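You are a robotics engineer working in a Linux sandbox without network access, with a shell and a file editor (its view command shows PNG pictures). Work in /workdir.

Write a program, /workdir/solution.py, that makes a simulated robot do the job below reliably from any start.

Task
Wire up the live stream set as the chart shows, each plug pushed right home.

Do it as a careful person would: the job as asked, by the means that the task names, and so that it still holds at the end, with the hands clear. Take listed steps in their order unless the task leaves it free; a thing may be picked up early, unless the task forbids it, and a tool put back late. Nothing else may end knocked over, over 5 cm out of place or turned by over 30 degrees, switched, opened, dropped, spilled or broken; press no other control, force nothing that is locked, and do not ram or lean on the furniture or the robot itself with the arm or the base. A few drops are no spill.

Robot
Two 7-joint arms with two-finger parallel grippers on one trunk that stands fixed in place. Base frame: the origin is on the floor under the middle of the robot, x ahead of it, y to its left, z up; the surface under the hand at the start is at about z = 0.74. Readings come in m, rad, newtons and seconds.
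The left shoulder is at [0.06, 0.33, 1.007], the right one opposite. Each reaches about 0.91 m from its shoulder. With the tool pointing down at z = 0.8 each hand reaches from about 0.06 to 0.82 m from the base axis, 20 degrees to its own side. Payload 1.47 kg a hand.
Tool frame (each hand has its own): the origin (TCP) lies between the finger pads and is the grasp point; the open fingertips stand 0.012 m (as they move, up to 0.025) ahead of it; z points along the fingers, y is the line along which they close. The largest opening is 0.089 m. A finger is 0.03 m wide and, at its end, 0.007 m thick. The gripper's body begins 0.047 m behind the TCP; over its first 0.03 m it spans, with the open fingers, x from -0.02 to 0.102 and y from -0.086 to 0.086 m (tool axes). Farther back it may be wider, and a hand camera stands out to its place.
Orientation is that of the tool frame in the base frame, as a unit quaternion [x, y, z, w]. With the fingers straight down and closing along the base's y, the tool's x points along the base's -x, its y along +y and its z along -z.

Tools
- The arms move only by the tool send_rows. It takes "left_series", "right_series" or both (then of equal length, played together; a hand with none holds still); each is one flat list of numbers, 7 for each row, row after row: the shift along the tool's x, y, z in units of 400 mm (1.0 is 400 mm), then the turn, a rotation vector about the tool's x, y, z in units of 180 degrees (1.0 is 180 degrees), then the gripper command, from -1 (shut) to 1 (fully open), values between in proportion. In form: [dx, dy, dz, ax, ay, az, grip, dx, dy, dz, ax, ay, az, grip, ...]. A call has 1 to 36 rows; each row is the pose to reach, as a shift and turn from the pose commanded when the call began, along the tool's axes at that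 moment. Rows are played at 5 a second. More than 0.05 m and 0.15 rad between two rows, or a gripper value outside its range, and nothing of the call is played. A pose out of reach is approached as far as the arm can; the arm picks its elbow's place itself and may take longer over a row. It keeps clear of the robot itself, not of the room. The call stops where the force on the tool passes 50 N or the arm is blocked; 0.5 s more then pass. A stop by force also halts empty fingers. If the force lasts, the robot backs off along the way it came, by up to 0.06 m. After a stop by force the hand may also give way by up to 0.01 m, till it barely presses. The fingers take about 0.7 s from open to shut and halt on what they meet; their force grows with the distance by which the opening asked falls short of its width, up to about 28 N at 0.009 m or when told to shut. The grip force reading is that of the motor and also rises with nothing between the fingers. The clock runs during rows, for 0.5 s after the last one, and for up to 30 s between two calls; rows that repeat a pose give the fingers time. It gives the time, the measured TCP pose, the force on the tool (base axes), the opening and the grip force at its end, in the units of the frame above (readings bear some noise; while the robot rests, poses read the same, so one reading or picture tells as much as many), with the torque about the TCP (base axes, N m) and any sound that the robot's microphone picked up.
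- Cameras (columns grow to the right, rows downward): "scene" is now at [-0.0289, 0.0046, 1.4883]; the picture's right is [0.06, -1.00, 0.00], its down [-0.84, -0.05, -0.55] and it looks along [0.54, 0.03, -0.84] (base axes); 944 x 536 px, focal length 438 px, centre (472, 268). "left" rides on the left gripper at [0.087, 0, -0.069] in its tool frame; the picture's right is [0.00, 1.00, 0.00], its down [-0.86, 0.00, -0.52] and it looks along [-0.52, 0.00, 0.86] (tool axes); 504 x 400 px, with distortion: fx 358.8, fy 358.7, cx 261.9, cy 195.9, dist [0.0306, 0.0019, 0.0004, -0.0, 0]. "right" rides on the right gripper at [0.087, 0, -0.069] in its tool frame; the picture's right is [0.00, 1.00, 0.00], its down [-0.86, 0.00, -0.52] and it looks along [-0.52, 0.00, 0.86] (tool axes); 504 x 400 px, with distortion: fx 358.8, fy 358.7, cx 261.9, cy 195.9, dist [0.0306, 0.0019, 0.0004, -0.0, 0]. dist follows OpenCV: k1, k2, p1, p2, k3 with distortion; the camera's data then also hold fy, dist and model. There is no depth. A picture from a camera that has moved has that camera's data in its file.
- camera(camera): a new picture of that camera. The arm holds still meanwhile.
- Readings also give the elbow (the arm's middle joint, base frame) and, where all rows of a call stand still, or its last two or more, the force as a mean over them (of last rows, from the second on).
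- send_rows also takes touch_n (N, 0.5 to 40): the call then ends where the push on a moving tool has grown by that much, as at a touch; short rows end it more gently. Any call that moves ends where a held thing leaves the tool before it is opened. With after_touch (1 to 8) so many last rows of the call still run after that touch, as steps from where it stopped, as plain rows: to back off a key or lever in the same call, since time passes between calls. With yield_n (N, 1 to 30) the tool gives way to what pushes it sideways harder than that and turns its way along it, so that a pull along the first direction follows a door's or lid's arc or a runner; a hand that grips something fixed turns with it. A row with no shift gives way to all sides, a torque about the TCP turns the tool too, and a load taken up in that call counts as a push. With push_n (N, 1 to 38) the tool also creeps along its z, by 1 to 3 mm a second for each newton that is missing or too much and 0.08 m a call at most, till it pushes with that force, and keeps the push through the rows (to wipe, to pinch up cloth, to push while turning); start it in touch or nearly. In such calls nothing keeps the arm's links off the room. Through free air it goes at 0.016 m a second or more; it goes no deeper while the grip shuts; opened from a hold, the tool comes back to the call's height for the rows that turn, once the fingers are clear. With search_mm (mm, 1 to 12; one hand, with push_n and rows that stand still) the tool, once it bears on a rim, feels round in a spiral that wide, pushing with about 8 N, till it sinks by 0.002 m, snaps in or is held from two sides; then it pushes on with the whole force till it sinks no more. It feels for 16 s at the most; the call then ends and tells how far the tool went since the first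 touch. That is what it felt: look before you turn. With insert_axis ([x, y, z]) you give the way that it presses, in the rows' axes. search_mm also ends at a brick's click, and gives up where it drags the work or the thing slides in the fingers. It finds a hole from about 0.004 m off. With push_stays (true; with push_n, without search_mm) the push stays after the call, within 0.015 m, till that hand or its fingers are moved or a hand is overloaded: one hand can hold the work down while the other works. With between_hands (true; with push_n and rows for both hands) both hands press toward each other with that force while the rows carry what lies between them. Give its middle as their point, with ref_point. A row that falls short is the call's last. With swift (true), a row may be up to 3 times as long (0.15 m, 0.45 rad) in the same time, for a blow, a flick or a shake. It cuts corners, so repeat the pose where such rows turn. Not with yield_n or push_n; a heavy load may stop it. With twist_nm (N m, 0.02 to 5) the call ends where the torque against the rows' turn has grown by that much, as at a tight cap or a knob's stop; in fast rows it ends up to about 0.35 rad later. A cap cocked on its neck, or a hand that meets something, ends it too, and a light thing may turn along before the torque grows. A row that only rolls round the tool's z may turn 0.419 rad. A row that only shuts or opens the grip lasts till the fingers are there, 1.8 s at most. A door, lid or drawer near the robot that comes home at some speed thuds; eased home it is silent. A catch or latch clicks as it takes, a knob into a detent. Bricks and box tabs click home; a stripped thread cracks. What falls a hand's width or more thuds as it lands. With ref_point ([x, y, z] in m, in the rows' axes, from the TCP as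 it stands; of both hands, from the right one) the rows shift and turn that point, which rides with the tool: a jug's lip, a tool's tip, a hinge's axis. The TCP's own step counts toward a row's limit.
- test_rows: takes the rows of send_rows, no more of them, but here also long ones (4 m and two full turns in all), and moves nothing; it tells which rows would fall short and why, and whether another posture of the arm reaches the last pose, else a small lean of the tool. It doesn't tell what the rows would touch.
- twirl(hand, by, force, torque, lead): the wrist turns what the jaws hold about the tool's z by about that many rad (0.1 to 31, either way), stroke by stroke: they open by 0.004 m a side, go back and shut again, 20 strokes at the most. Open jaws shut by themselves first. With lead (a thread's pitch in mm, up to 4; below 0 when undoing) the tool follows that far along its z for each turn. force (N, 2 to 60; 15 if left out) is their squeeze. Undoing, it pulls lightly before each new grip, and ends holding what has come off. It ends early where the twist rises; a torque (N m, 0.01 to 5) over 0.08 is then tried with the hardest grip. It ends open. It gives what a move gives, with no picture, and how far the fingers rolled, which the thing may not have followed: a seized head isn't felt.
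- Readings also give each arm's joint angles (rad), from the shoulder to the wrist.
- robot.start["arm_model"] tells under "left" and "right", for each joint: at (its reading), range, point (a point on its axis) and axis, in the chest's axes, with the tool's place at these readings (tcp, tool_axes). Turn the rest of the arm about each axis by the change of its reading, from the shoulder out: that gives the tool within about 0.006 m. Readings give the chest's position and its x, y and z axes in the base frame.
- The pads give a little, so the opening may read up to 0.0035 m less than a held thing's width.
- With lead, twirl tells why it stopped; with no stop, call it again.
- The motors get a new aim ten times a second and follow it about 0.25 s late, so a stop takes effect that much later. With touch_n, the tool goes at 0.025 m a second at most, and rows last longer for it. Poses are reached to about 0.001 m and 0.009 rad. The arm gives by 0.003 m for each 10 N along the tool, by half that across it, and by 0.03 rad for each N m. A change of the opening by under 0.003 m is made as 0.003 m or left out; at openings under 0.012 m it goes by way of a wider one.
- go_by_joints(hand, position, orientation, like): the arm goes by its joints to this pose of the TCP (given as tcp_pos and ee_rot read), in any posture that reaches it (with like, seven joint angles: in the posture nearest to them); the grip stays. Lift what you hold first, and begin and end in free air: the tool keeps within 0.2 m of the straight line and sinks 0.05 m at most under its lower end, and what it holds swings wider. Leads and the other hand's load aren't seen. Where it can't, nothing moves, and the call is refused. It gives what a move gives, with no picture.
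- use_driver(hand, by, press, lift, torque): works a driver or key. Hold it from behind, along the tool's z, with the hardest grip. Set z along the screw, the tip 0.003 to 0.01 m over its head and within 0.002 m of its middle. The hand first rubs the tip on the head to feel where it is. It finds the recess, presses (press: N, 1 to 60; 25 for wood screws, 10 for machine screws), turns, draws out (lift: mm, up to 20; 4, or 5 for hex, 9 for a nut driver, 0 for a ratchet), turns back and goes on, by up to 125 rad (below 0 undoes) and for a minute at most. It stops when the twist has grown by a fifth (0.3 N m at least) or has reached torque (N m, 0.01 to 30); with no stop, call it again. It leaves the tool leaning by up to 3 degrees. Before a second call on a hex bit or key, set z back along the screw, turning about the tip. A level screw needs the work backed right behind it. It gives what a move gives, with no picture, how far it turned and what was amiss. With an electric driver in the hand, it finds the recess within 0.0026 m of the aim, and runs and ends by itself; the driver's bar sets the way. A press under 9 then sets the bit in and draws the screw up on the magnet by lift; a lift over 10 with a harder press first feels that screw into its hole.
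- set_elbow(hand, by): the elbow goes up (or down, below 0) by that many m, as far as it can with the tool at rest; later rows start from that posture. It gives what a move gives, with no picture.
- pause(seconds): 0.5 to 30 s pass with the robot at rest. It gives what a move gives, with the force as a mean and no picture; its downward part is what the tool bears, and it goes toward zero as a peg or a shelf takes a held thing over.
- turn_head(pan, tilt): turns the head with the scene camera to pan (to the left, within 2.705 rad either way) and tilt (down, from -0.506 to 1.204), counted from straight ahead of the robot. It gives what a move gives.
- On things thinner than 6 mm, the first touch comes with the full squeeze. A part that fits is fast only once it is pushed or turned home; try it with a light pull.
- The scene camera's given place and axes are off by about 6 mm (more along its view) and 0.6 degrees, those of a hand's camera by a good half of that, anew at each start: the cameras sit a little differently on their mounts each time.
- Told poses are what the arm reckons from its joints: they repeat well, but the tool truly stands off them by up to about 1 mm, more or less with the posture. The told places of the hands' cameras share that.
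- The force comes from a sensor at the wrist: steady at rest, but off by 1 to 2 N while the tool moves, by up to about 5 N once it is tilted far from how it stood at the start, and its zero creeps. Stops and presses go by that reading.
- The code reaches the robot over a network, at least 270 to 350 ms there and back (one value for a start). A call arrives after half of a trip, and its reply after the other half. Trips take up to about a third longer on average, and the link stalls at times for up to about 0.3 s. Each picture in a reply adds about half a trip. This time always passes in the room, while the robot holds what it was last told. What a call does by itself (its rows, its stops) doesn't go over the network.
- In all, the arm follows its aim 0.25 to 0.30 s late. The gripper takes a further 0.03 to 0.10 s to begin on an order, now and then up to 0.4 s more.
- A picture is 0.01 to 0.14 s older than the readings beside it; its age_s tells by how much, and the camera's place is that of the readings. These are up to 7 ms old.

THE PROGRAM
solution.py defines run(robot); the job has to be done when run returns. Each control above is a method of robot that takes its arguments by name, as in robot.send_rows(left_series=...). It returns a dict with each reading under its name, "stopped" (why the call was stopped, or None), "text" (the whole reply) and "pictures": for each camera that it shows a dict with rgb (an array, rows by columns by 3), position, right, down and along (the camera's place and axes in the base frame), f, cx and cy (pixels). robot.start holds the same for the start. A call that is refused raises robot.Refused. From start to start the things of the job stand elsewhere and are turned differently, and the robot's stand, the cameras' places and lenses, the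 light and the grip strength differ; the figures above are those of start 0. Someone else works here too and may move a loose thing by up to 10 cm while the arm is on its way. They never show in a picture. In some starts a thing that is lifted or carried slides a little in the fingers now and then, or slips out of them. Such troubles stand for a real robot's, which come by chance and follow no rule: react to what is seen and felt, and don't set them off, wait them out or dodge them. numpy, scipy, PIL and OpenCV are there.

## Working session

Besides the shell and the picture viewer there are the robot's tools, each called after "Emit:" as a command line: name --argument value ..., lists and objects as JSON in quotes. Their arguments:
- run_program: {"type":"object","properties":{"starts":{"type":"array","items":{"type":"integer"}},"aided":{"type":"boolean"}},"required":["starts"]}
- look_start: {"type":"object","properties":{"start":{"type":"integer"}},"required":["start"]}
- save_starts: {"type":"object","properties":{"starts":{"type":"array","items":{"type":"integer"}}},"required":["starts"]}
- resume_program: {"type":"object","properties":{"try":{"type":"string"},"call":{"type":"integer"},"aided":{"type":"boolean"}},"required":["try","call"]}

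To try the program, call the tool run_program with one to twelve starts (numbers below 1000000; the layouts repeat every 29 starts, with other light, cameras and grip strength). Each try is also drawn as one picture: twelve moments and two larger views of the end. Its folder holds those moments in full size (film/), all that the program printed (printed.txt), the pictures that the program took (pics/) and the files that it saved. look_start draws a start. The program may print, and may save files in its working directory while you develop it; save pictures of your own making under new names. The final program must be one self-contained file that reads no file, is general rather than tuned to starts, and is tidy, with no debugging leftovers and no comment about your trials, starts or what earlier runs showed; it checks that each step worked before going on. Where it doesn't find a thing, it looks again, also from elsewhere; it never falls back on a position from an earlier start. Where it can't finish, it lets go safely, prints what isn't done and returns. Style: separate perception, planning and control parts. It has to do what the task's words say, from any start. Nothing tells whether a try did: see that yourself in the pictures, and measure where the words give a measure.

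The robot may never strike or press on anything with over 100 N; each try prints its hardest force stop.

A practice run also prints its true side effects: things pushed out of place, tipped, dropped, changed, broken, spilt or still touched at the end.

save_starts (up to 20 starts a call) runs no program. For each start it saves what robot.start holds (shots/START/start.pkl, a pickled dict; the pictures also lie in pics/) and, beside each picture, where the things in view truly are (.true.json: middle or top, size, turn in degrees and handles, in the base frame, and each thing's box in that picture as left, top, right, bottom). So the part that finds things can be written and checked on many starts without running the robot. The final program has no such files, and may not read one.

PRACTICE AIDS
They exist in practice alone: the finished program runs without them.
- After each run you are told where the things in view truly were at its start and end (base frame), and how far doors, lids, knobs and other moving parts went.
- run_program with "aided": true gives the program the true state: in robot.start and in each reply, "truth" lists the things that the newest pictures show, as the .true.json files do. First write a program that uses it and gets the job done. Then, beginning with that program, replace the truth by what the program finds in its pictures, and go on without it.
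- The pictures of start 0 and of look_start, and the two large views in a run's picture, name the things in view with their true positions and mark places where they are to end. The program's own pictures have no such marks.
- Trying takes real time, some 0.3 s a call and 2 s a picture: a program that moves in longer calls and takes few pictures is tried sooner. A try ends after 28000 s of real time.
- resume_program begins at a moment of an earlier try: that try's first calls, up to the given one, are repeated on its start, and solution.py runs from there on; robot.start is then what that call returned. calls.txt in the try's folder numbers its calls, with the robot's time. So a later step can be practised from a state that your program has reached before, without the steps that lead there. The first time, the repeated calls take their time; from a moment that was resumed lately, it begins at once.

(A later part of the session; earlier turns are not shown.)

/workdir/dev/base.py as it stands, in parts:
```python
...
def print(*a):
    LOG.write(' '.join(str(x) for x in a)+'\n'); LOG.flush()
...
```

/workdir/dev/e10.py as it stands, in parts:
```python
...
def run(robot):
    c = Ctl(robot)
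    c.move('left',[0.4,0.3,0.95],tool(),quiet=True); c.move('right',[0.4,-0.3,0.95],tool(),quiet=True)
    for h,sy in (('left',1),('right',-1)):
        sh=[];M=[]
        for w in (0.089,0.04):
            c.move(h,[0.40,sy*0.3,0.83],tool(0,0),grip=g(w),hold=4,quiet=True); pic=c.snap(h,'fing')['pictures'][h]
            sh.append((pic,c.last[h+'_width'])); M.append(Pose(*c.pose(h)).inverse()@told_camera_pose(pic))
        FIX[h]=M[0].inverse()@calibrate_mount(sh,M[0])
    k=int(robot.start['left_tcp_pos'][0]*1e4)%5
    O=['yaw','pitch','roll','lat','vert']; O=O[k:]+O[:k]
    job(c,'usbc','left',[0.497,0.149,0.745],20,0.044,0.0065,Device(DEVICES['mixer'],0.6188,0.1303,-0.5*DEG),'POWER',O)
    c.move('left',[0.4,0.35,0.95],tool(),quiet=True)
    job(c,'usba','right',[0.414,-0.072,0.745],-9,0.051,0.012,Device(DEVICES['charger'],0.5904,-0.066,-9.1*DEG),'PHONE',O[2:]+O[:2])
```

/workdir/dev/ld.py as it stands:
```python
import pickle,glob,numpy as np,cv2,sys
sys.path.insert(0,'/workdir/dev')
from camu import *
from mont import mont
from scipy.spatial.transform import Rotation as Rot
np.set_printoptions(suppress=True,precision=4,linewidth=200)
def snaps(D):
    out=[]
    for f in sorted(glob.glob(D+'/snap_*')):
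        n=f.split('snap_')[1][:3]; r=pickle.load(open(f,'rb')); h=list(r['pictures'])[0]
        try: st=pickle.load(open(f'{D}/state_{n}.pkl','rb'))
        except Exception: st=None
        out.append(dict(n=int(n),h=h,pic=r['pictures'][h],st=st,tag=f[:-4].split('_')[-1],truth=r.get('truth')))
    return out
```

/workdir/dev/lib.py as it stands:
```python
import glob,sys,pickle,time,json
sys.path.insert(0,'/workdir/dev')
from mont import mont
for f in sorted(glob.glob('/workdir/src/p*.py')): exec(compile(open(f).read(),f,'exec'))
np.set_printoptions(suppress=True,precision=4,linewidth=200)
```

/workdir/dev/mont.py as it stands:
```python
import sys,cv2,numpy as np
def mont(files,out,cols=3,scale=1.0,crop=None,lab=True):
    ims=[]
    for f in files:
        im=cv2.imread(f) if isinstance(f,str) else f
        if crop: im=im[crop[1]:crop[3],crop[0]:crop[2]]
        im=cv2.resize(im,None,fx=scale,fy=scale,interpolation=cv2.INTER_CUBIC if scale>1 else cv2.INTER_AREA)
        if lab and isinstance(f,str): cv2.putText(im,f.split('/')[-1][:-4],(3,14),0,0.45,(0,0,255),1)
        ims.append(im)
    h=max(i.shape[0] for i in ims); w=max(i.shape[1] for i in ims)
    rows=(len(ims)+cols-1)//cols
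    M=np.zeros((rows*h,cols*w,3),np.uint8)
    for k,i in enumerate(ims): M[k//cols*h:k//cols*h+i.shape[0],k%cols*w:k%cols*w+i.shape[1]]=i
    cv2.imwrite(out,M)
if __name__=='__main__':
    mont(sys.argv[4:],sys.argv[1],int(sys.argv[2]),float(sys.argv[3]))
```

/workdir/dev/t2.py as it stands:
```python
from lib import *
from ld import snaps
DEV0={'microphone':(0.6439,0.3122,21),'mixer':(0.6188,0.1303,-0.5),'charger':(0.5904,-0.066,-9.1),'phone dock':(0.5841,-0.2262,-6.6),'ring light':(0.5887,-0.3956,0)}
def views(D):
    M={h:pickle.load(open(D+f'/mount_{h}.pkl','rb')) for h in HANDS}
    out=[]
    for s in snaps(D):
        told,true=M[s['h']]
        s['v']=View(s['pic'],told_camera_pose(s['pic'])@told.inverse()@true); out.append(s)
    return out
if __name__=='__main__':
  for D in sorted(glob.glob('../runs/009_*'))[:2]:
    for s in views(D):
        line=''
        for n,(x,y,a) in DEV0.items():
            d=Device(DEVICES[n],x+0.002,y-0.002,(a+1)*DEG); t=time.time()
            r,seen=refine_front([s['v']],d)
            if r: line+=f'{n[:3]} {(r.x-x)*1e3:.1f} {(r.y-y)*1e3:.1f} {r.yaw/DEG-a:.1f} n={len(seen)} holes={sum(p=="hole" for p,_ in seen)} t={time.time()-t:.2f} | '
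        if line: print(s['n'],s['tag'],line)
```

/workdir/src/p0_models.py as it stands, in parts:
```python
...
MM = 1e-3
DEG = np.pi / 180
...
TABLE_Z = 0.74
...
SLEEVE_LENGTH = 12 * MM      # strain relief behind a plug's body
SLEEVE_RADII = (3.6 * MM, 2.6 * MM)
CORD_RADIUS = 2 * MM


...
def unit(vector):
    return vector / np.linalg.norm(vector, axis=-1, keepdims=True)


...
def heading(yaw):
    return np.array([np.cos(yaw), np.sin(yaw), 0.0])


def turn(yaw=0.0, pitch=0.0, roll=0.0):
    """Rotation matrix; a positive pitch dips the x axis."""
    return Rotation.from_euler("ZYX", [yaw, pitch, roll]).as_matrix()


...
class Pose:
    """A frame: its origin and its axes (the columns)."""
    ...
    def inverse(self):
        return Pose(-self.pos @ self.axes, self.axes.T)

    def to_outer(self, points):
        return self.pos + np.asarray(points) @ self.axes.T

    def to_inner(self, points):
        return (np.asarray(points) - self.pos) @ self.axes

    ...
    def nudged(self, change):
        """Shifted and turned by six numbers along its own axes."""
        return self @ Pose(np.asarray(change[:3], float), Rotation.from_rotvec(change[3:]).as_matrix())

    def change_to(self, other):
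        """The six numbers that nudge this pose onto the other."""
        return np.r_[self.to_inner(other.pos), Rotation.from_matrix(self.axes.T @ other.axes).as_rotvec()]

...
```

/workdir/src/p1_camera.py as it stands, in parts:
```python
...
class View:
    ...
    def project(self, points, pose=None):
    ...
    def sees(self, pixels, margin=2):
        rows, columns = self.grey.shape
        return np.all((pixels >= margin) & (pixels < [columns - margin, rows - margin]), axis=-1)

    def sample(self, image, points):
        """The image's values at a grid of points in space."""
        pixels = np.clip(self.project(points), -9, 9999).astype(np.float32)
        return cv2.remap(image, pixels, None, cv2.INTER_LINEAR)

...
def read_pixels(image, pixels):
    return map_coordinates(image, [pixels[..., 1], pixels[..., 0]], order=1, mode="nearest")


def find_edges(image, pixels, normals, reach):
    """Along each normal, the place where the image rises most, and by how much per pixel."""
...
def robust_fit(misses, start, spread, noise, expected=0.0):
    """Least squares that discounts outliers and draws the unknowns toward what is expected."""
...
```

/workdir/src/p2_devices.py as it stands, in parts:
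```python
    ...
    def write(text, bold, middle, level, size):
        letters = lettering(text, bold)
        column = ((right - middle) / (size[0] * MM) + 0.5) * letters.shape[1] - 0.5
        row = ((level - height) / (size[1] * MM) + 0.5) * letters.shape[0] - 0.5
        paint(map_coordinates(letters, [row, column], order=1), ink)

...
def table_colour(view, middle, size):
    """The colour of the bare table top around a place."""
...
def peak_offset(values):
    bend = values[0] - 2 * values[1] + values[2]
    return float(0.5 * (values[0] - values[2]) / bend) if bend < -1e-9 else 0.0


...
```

View /workdir/v/a.png

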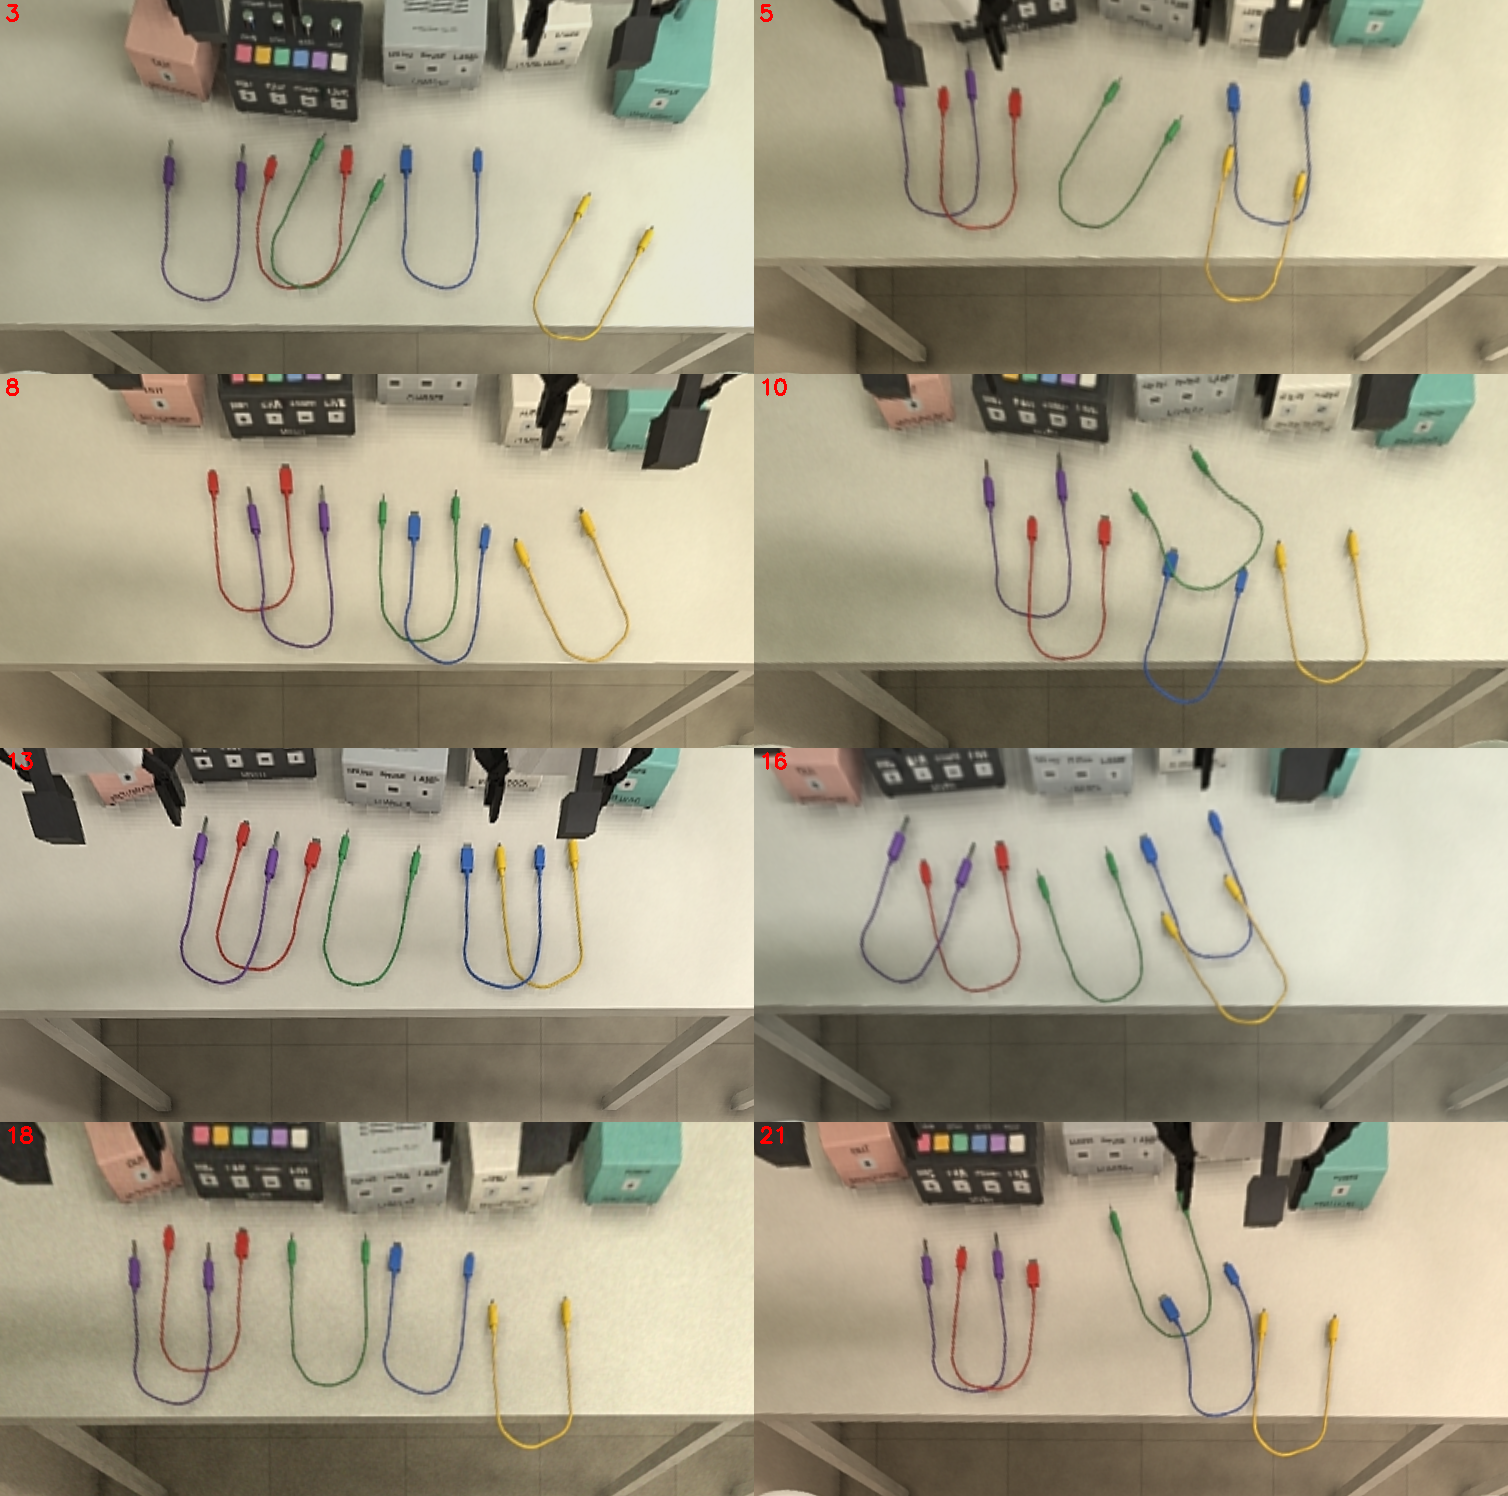

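```bash
cd /workdir/dev && cat > t6.py <<'EOF'
from lib import *
from t2 import views
P0={'purple':([0.523,0.345,0.7475],-24,JACK,6),'red':([0.497,0.149,0.745],20,USB_C,13),'yellow':([0.44,-0.417,0.7465],-3,BARREL,20),'blue':([0.414,-0.072,0.745],-9,USB_A,27),'green':([0.451,-0.024,0.746],9,MINI_JACK,34)}
def pose0(c):
    cen,yaw,k,n=P0[c]; tot=k.length+k.pin_length+SLEEVE_LENGTH
    return Pose(np.array(cen)+heading(yaw*DEG)*(tot/2-k.pin_length),turn(yaw*DEG))
if __name__=='__main__':
  ims=[]
  for D in sorted(glob.glob('../runs/009_*')):
    S={s['n']:s for s in views(D)}
    for c,(cen,yaw,k,n) in P0.items():
        v=S[n]['v']; p=pose0(c); T=table_colour(v,p.pos,(0.15,0.15))
        a,b=np.meshgrid(np.linspace(-k.length+4e-3,-4e-3,12),np.linspace(-4e-3,4e-3,8))
        col=v.sample(v.rgb,p.to_outer(np.stack([a,b,a*0+0.003],-1))).reshape(-1,3)/T
        print(D[-2:],c,T.round(),np.median(col,0).round(2),(np.median(col,0)/np.median(col,0).max()).round(2))
        if D.endswith(('t0','87')):
          for m in (n,n+2):
            v=S[m]['v']
            if m==n: u,w=v.project(p.to_outer([-0.015,0,0])).astype(int)
            else: u,w=262,280
            ims.append(v.picture['rgb'][max(w-95,0):w+95,u-40:u+40][::-1,::-1,::-1])
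  ims=[np.clip(i*1.3,0,255).astype(np.uint8) for i in ims]
  mont(ims,'../v/a.png',10,2.2)
EOF
python t6.py
```

```text
t0 purple [167. 160. 144.] [0.3  0.21 0.42] [0.71 0.49 1.  ]
t0 red [173. 166. 149.] [0.61 0.21 0.19] [1.   0.35 0.32]
t0 yellow [166. 158. 140.] [0.69 0.57 0.15] [1.   0.83 0.22]
t0 blue [132. 125. 107.] [0.2  0.36 0.67] [0.3  0.53 1.  ]
t0 green [122. 115.  99.] [0.22 0.52 0.33] [0.44 1.   0.63]
29 purple [165. 152. 133.] [0.32 0.22 0.44] [0.72 0.5  1.  ]
29 red [162. 150. 130.] [0.7  0.23 0.21] [1.   0.33 0.3 ]
29 yellow [186. 174. 156.] [0.66 0.56 0.14] [1.   0.84 0.21]
29 blue [131. 122. 107.] [0.2  0.36 0.66] [0.3  0.54 1.  ]
29 green [116. 108.  94.] [0.23 0.52 0.33] [0.45 1.   0.63]
58 purple [153. 150. 130.] [0.29 0.2  0.41] [0.7  0.49 1.  ]
58 red [148. 144. 125.] [0.58 0.2  0.17] [1.   0.34 0.29]
58 yellow [179. 166. 140.] [0.69 0.58 0.16] [1.   0.84 0.23]
58 blue [149. 139. 115.] [0.22 0.39 0.72] [0.31 0.54 1.  ]
58 green [124. 115.  95.] [0.25 0.55 0.34] [0.45 1.   0.62]
87 purple [179. 180. 164.] [0.29 0.21 0.4 ] [0.72 0.52 1.  ]
87 red [167. 168. 153.] [0.64 0.22 0.2 ] [1.   0.34 0.31]
87 yellow [168. 167. 147.] [0.73 0.61 0.17] [1.   0.84 0.23]
87 blue [132. 131. 114.] [0.23 0.4  0.74] [0.3  0.54 1.  ]
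87 green [151. 149. 129.] [0.26 0.58 0.38] [0.45 1.   0.65]
```

View /workdir/v/a.png

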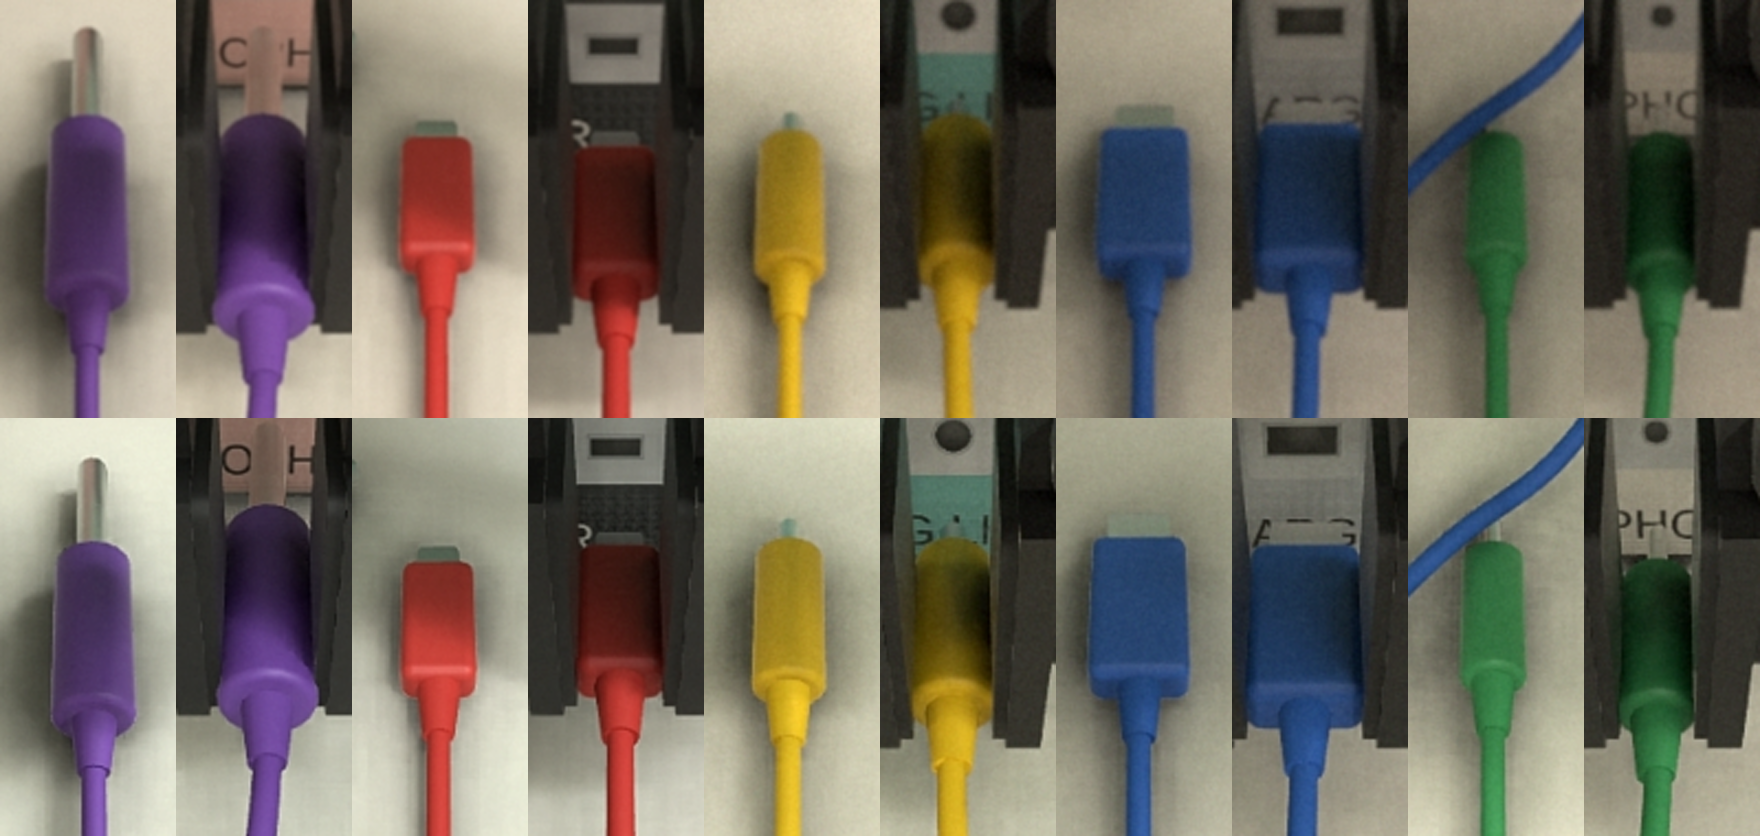

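```bash
cd /workdir && cat > src/p3_plugs.py <<'EOF'
# =============================================================================
# Perception: leads and plugs
# =============================================================================

class LeadView:
    """Which lead shows where in a view, judged by colour against the table top."""

    def __init__(self, view, table):
        self.view = view
        relative = view.rgb / table.astype(np.float32)
        level = relative.mean(axis=2)
        chroma = relative - level[..., None]
        strength = (chroma ** 2).sum(axis=2)
        self.tint, self.cover = {}, {}
        for lead, colour in LEAD_COLOURS.items():
            own = np.float32(colour) / np.mean(colour) - 1
            along = chroma @ unit(own).astype(np.float32)
            across = np.sqrt(np.maximum(strength - along ** 2, 0))
            self.tint[lead] = np.maximum(along - across, 0) / np.float32(np.linalg.norm(own))
            self.cover[lead] = self.tint[lead] / (level + 0.02)


def table_grid(middle, reach, step, z):
    """A level grid of points, its rows along x and its columns along y."""
    x, y = (middle[i] + np.arange(-int(reach[i] / step), int(reach[i] / step) + 1) * step for i in (0, 1))
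    return np.stack(np.broadcast_arrays(x[:, None], y[None], z), axis=-1)


@lru_cache(maxsize=None)
def plug_pattern(kind, yaw, step):
    """Weights for a plug seen from above, centred on its body: positive on it, negative around it."""
    local = table_grid((0, 0), [kind.length / 2 + 20 * MM] * 2, step, 0.0) @ turn(yaw)
    along, across = local[..., 0], abs(local[..., 1])
    beside, beyond = across - kind.width / 2, abs(along) - kind.length / 2
    body = (beside < -0.5 * MM) & (beyond < -0.5 * MM)
    tail = (along < 0) & (beyond > 0) & (beyond < 18 * MM)
    parts = ((body, 0.42), (tail & (across < 1.6 * MM), 0.08),
             ((beyond < 0) & (beside > 1.5 * MM) & (beside < 5 * MM), -0.22),
             (tail & (beyond > 4 * MM) & (across > 5 * MM) & (across < 9 * MM), -0.12),
             ((along > 0) & (beyond > 4 * MM) & (beyond < 14 * MM) & (across < 5 * MM), -0.16))
    return sum(part * weight / part.sum() for part, weight in parts).astype(np.float32)


def search_plugs(leads, lead, kind, grid, allowed=True):
    """Plugs of one lead and kind on a level grid, best first: (score, pose). A clear plug scores near 1."""
    view, step = leads.view, grid[1, 0, 0] - grid[0, 0, 0]
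    own = np.clip(view.sample(leads.cover[lead], grid) / 0.3 - 1, -1, 1)
    others = view.sample(np.max([cover for name, cover in leads.cover.items() if name != lead], axis=0), grid)
    known = view.sees(view.project(grid)) & allowed & ((others < 0.3) | (own > 0))
    signs = np.where(known, own, -0.2).astype(np.float32)
    yaws = np.arange(-180, 180, 10) * DEG
    scores = np.array([cv2.filter2D(signs, -1, plug_pattern(kind, yaw, step)) for yaw in yaws])
    best = scores.max(axis=0)
    found = []
    while best.max() > 0.4 and len(found) < 4:
        place = np.unravel_index(best.argmax(), best.shape)
        around = scores[(slice(None), *place)]
        index = around.argmax()
        yaw = yaws[index] + 10 * DEG * peak_offset(around.take([index - 1, index, index + 1], mode="wrap"))
        found.append((float(best[place]), Pose(grid[place] + heading(yaw) * kind.length / 2, turn(yaw))))
        best[np.linalg.norm(grid - grid[place], axis=-1) < 0.02] = 0
    return found


@lru_cache(maxsize=None)
def plug_parts(kind):
    """The body and the sleeve as convex shapes: (corners, radius of the rounding about them)."""
    angles = np.arange(24) * np.pi / 12

    def ring(x, radius):
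        return np.c_[np.full(24, x), radius * np.cos(angles), radius * np.sin(angles)]

    ends = (-PLUG_ROUNDING, PLUG_ROUNDING - kind.length)
    half_width, half_height = kind.width / 2 - PLUG_ROUNDING, kind.height / 2 - PLUG_ROUNDING
    if kind.is_round:
        body = np.vstack([ring(x, half_width) for x in ends])
    else:
        body = np.array([(x, y * half_width, z * half_height) for x in ends for y in (-1, 1) for z in (-1, 1)])
    sleeve = np.vstack([ring(-kind.length, SLEEVE_RADII[0]), ring(-kind.length - SLEEVE_LENGTH, SLEEVE_RADII[1])])
    return (body, PLUG_ROUNDING), (sleeve, 0.0)


def plug_outline(view, kind, pose):
    """Points along a plug's outline: their place in the plug, the way out in the picture, and the rounding in pixels."""
    points, outward, rounding = [], [], []
    for corners, radius in plug_parts(kind):
        pixels = view.project(pose.to_outer(corners)).astype(np.float32)
        hull = cv2.convexHull(pixels, returnPoints=False).ravel()
        for a, b in zip(hull, np.roll(hull, -1)):
            side = pixels[b] - pixels[a]
            count = int(np.clip(np.linalg.norm(side) / 3, 1, 12))
            points += [corners[a] + (corners[b] - corners[a]) * (i + 0.5) / count for i in range(count)]
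            outward += [unit(np.array([side[1], -side[0]]))] * count
            rounding += [radius] * count
    depth = view.pose.to_inner(pose.to_outer(points))[:, 2]
    return np.array(points), np.array(outward), np.array(rounding) * view.focal[0] / depth


def fit_plug(sights, lead, kind, expected, spread, reaches=(8, 4, 2.5)):
    """The pose of a plug from its outline in some LeadViews, and the share of the outline that fits in the worst.

    spread tells how far the pose may be expected to differ, along and about the plug's own axes.
    """
    change = np.zeros(7)
    spread = np.r_[spread, 0.3]          # the last unknown is how much blur swells the outline
    for reach in reaches:
        pose, traced = expected.nudged(change[:6]), []
        for leads in sights:
            points, outward, rounding = plug_outline(leads.view, kind, pose)
            pixels = leads.view.project(pose.to_outer(points)) + rounding[:, None] * outward
            edges, rise = find_edges(-cv2.GaussianBlur(leads.tint[lead], (0, 0), 0.7), pixels, outward, reach)
            inside, outside = (read_pixels(leads.cover[lead], edges + side * outward) for side in (-2.5, 3))
            clear = leads.view.sees(edges, 4) & (rise > 0.01) & (inside > 0.5) & (outside < 0.5)
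            traced.append((leads.view, points[clear], outward[clear],
                           edges[clear] - (rounding[:, None] * outward)[clear], len(points)))

        def misses_by_view(trial):
            pose = expected.nudged(trial[:6])
            return [((view.project(pose.to_outer(points)) - edges) * outward).sum(axis=1) + trial[6]
                    for view, points, outward, edges, _ in traced]
        change = robust_fit(lambda trial: np.concatenate(misses_by_view(trial)), change, spread, noise=reach / 5)
    fitting = min(np.sum(abs(misses) < 1.0) / count for misses, (*_, count) in zip(misses_by_view(change), traced))
    return expected.nudged(change[:6]), fitting
EOF
python - <<'EOF'
p='/workdir/src/p0_models.py'; s=open(p).read()
s=s.replace('''CORD_RADIUS = 2 * MM
''','''PLUG_ROUNDING = 2 * MM
CORD_RADIUS = 2 * MM
LEAD_COLOURS = {"purple": (0.71, 0.50, 1.0), "red": (1.0, 0.34, 0.31), "green": (0.45, 1.0, 0.63),
                "blue": (0.30, 0.54, 1.0), "yellow": (1.0, 0.84, 0.22)}
''')
open(p,'w').write(s)
EOF
cd dev && cat > t7.py <<'EOF'
from lib import *
from t2 import views
from t6 import P0,pose0
import lib
DATA=[]
for D in sorted(glob.glob('../runs/009_*')):
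    S={s['n']:s for s in views(D)}
    for c,(cen,yaw,k,n) in P0.items():
        p=pose0(c); T=table_colour(S[n]['v'],p.pos,(0.15,0.15))
        DATA.append((D,c,k,p,[LeadView(S[m]['v'],T) for m in range(n-1,n+4)],[S[m] for m in range(n-1,n+4)]))
if __name__=='__main__':
  for D,c,k,p,L,S in sorted(DATA,key=lambda d:d[1]):
    t=time.time(); r=search_plugs(L[0],c,k,table_grid(p.pos,(0.06,0.06),1*MM,TABLE_Z+k.height/2)); 
    r=min(r,key=lambda q:np.linalg.norm(q[1].pos-p.pos)); q=r[1]; ch0=p.change_to(q)
    f,sh=fit_plug(L[:2],c,k,q,np.r_[5*MM,5*MM,5*MM,5*DEG,10*DEG,10*DEG]); ch=p.change_to(f)
    flat=Pose(np.r_[f.pos[:2],TABLE_Z+k.height/2],turn(f.yaw))
    f2,sh2=fit_plug(L[:2],c,k,flat,np.r_[5*MM,5*MM,.01*MM,.1*DEG,.01*DEG,10*DEG]); 
    line=f'{D[-2:]} {c[:3]} {r[0]:.2f} {(ch0[:2]*1e3).round(1)} {ch0[5]/DEG:.0f} | free {(ch[:3]*1e3).round(1)} {(ch[3:]/DEG).round(1)} {sh:.2f} flat {(p.change_to(f2)[:2]*1e3).round(1)} {sh2:.2f} |'
    h=S[0]['h']; tp=lambda s:Pose(np.array(s['st'][h+'_tcp_pos']),Rotation.from_quat(s['st'][h+'_ee_rot']).as_matrix())
    inh=tp(S[2]).inverse()@f2
    for j in (2,3,4):
        e=tp(S[j])@inh; g,sh=fit_plug([L[j]],c,k,e,np.r_[3*MM,1*MM,3*MM,.1*DEG,6*DEG,2*DEG]); ch=e.change_to(g)
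        line+=f' {(ch[[0,2]]*1e3).round(1)} {ch[4]/DEG:.1f} {sh:.2f};'
    print(line,round(time.time()-t,1))
EOF
python t7.py
```

```text
t0 blu 0.97 [ 0.8 -0.1] -0 | free [ 1.1 -0.4  1.7] [-0.9 -6.2 -0.2] 0.62 flat [ 1.3 -0.3] 0.58 | [0.4 0.3] -5.5 0.52; [ 0.9 -0.5] -4.6 0.56; [ 0.9 -0.2] -6.0 0.54; 0.3
29 blu 0.98 [ 0.8 -0.3] -1 | free [1.4 0.3 0.8] [ 0.8 -6.5  0.3] 0.62 flat [1.3 0.3] 0.58 | [-1.5  2. ] -7.1 0.45; [-2.2  3.1] -3.0 0.40; [-1.9  2. ] -1.6 0.41; 0.3
58 blu 0.98 [ 0.8 -0.2] -0 | free [0.9 0.1 1.7] [-0.1 -7.1  0. ] 0.59 flat [1.2 0.3] 0.57 | [ 2.6 -0.9] -7.4 0.51; [ 2.  -0.2] -8.4 0.51; [ 2.4 -0.4] -8.6 0.45; 0.3
87 blu 0.99 [ 1.8 -0.1] -1 | free [1.8 0.4 1.8] [-0.3 -7.2  0.1] 0.63 flat [2.3 0.4] 0.55 | [0.8 0.5] -7.5 0.53; [ 0.9 -0.5] -7.7 0.53; [0.5 0.1] -7.4 0.54; 0.2
t0 gre 0.89 [0.8 0.2] 1 | free [-0.6 -0.3  0.7] [ 1.2 -1.1  0.2] 0.58 flat [-0.4 -0.3] 0.59 | [-2.6  2. ] 1.7 0.48; [-1.2  0.5] 0.0 0.49; [-1.8  0.9] 1.7 0.42; 0.2
29 gre 0.93 [-1.1  0.2] -0 | free [-0.5  0.1  0.8] [ 5.1 -6.1  0.7] 0.59 flat [-0.7  0.1] 0.64 | [-1.5  1.4] 1.5 0.49; [0.1 0.2] -0.5 0.50; [0.3 0.4] -1.1 0.43; 0.2
58 gre 0.92 [-1.1  0.2] -0 | free [ 0.2  0.2 -0.3] [-0.1 -3.8  0.2] 0.60 flat [-0.4  0.2] 0.60 | [-2.9  1.5] 1.6 0.43; [-0.7  0.2] -0.6 0.44; [-1.  -0.4] 0.7 0.42; 0.2
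87 gre 0.91 [-0.2  0.1] 0 | free [0.5 0.2 1. ] [-4.2 -4.6  0.1] 0.61 flat [0.3 0.1] 0.59 | [-1.   0.3] -0.5 0.49; [-0.8  0.2] -1.1 0.42; [ 0.1 -0.6] -1.4 0.43; 0.3
t0 pur 0.95 [2.7 0.6] 1 | free [ 0.8 -0.3  1.4] [ 6.4 -2.8  0.1] 0.59 flat [ 1.1 -0.3] 0.53 | [-2.7  3.2] -3.7 0.41; [0.3 1. ] -7.3 0.36; [ 0.5 -0.8] -1.0 0.41; 0.3
29 pur 0.95 [1.8 0.1] 1 | free [ 1.  -0.3  0.2] [ 5.1 -2.6  0.1] 0.58 flat [ 0.7 -0.3] 0.60 | [-1.9  2.8] -5.3 0.41; [ 0.7 -0.4] -2.8 0.37; [-0.2  1. ] -10.3 0.42; 0.3
58 pur 0.95 [1.8 0. ] 1 | free [ 0.1 -0.3  1.3] [ 6.9 -0.9  0. ] 0.54 flat [ 0.6 -0.3] 0.54 | [-0.8  1.7] -2.2 0.37; [-1.  1.] -0.6 0.37; [-0.2  0.3] -0.5 0.37; 0.2
87 pur 0.95 [ 0.9 -0.2] 1 | free [ 0.1 -1.2  0.3] [ 6.3 -2.  -0. ] 0.57 flat [-0.1 -1.2] 0.58 | [-1.5  1.6] -4.3 0.43; [ 0.4 -0.2] -3.4 0.40; [-0.5 -0.4] -2.8 0.39; 0.3
t0 red 0.99 [ 1.3 -0. ] -0 | free [ 0.4  0.1 -1. ] [ 0.8 -0.9  0.1] 0.65 flat [-0.2  0. ] 0.64 | [ 0.4 -0.3] -1.7 0.55; [0.3 0.6] -2.2 0.55; [ 1.1 -0.6] -1.7 0.52; 0.2
29 red 0.98 [-1.9  0. ] -0 | free [-0.7  0.  -0. ] [-0.  -0.5 -0.1] 0.61 flat [-0.6  0. ] 0.60 | [ 1.5 -1.1] -1.4 0.49; [1.  0.1] -6.1 0.51; [ 1.3 -0.7] -4.4 0.51; 0.2
58 red 0.99 [-1.9  0.1] -0 | free [-1.3  0.1  0.5] [-0.1  0.4  0. ] 0.63 flat [-0.8  0.1] 0.64 | [-1.7  1.8] 2.5 0.49; [-0.1  0.2] 0.0 0.50; [-0.3  0.8] -4.3 0.44; 0.2
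87 red 1.00 [-2.8  0.5] 0 | free [-2.   0.1 -0.5] [ 0.3 -0.2 -0. ] 0.61 flat [-2.2  0. ] 0.61 | [ 0.4 -0.8] -1.0 0.53; [ 1.4 -1.4] -1.6 0.51; [ 1.6 -1.3] -2.5 0.52; 0.2
t0 yel 0.93 [-0.   0.5] 1 | free [-0.2  0.   0.6] [ 1.9 -2.4  0.2] 0.60 flat [-0.2  0.1] 0.60 | [ 1.7 -0.7] -4.9 0.46; [0.4 0. ] -0.8 0.48; [0.5 0.5] -1.6 0.48; 0.2
29 yel 0.93 [-0.1  1.5] 1 | free [-0.2  0.5  1.7] [ 6.7 -3.7  0.4] 0.58 flat [0.3 0.5] 0.55 | [-0.8  1.9] -0.3 0.41; [-0.4  1.2] -4.6 0.45; [-0.2  1.8] -2.8 0.42; 0.3
58 yel 0.96 [1.  0.5] 1 | free [-0.7  0.3  1.6] [10.3 -1.2  0.4] 0.58 flat [0.  0.2] 0.59 | [ 2.8 -0.7] -8.6 0.43; [ 2.8 -1.2] -7.7 0.46; [ 2.3 -0.7] -9.3 0.39; 0.2
87 yel 0.97 [1.  0.6] 1 | free [1.1 0.1 0.9] [-11.4  -3.7  -0.2] 0.60 flat [1.  0.2] 0.63 | [0.3 1. ] -4.1 0.45; [0.2 0.7] -4.0 0.47; [0.  1.2] -5.6 0.43; 0.2
```

```bash
cd /workdir/dev && cat > t8.py <<'EOF'
from t7 import *
def parts(k,q):
    L,W,H,r,s0,s1,sl=q*MM; a=np.arange(24)*np.pi/12
    ring=lambda x,rad:np.c_[np.full(24,x),rad*np.cos(a),rad*np.sin(a)]
    if k.is_round: body=np.vstack([ring(x,W/2-r) for x in (-r,r-L)])
    else: body=np.array([(x,y*(W/2-r),z*(H/2-r)) for x in (-r,r-L) for y in (-1,1) for z in (-1,1)])
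    return (body,r),(np.vstack([ring(-L,s0),ring(-L-sl,s1)]),0)
ims=[]
for col,(_,_,k,_) in P0.items():
    obs=[];poses=[]
    for D,c,_,p,L,S in DATA:
        if c!=col: continue
        f,_=fit_plug(L[:2],c,k,Pose(np.r_[p.pos[:2],TABLE_Z+k.height/2],p.axes),np.r_[5*MM,5*MM,.01*MM,.1*DEG,.01*DEG,10*DEG]); poses.append(f)
        for j,l in enumerate(L[:2]):
            v=l.view; cov=l.cover[c]
            # dense contour
            up=cv2.resize(cv2.GaussianBlur(cov,(0,0),0.7),None,fx=2,fy=2); cs=cv2.findContours((up>0.5).astype(np.uint8),cv2.RETR_LIST,cv2.CHAIN_APPROX_NONE)[0]
            pts=(np.vstack([x[:,0] for x in cs])[::2]+0.5)/2-0.5
            g=cv2.GaussianBlur(l.tint[c],(0,0),1.5); gy,gx=np.gradient(g); n=-unit(np.c_[read_pixels(gx,pts),read_pixels(gy,pts)]+1e-9)
            e,rise=find_edges(-cv2.GaussianBlur(l.tint[c],(0,0),0.7),pts,n,2.5)
            ax=v.project(f.to_outer([[0,0,0],[-k.length-0.009,0,0]])); d=unit(ax[1]-ax[0]); t=(e-ax[0])@d; lat=abs((e-ax[0])@[d[1],-d[0]])
            m=(t>-25)&(t<np.linalg.norm(ax[1]-ax[0]))&(lat<32)
            obs.append((len(poses)-1,v,e[m],j))
    def sd(v,pose,e,q):
        out=[]
        for corners,r in parts(k,q):
            P=pose.to_outer(corners); px=v.project(P); dep=v.pose.to_inner(P)[:,2]
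            a=np.arange(180)*np.pi/90; N=np.c_[np.cos(a),np.sin(a)]
            sup=(px@N.T+(r*v.focal[0]/dep)[:,None]).max(0); out.append((e@N.T-sup).max(1))
        return np.min(out,0)
    q0=np.array([k.length/MM,k.width/MM,k.height/MM,2,3.6,2.6,12])
    def res(z):
        q=z[:7]; R=[]
        for i,v,e,j in obs:
            w=z[7+3*i:10+3*i]; pose=poses[i].nudged([w[0]*MM,w[1]*MM,((q[1] if k.is_round else q[2])*MM-k.height)/2,0,0,w[2]*DEG]); R.append(sd(v,pose,e,q))
        return np.r_[np.concatenate(R),(q-q0)*[.01,.01,.01,.01,.01,.01,30]]
    z=least_squares(res,np.r_[q0,np.zeros(12)],loss='cauchy',f_scale=0.4,diff_step=1e-3,max_nfev=30).x; r=res(z)
    print(col,z[:7].round(2),'rms',np.sqrt(np.mean(np.clip(r,-1,1)**2)).round(2),z[7:].round(1))
    for i,v,e,j in obs[:2]+obs[-2:]:
        w=z[7+3*i:10+3*i]; pose=poses[i].nudged([w[0]*MM,w[1]*MM,0,0,0,w[2]*DEG]); d=sd(v,pose,e,z[:7])
        u,ww=v.project(pose.to_outer([-0.02,0,0])).astype(int); o=np.array([u-35,ww-60])
        im=cv2.resize(v.picture['rgb'][o[1]:o[1]+120,o[0]:o[0]+70,::-1],None,fx=3,fy=3,interpolation=cv2.INTER_CUBIC)
        for a,b in zip(e,d): cv2.circle(im,tuple(((a-o+0.5)*3).astype(int)),1,(255,255,255) if abs(b)<0.5 else (0,0,255) if b>0 else (255,255,0),-1)
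        ims.append(im[::-1,::-1])
mont(ims,'../v/a.png',8)
EOF
python t8.py
```

```text
purple [34.75 14.48 15.   -0.1   3.9   2.68 12.  ] rms 0.3 [-0.3 -0.1 -0.1 -0.5 -0.  -0.1 -0.4 -0.1 -0.3 -0.6 -0.1 -0.1]
red [27.26 13.54 10.15  2.61  3.87  2.5  12.  ] rms 0.2 [-0.3  0.   0.1 -0.3  0.   0.1 -0.2 -0.  -0.  -0.3  0.   0. ]
yellow [28.64 12.41 13.   -0.27  3.85  2.72 12.  ] rms 0.31 [-0.6  0.  -0.1 -0.4 -0.  -0.2 -0.5 -0.1 -0.2 -0.3  0.   0.1]
blue [31.44 17.57 11.26  2.93  4.05  2.17 12.  ] rms 0.24 [ 0.1  0.   0.2 -0.1  0.   0.   0.  -0.  -0.  -0.1  0.1  0.2]
green [27.09 11.34 12.    0.22  3.74  2.78 12.  ] rms 0.31 [-0.2 -0.   0.  -0.1 -0.1 -0.3 -0.3  0.1  0.   0.1  0.1  0.2]
```

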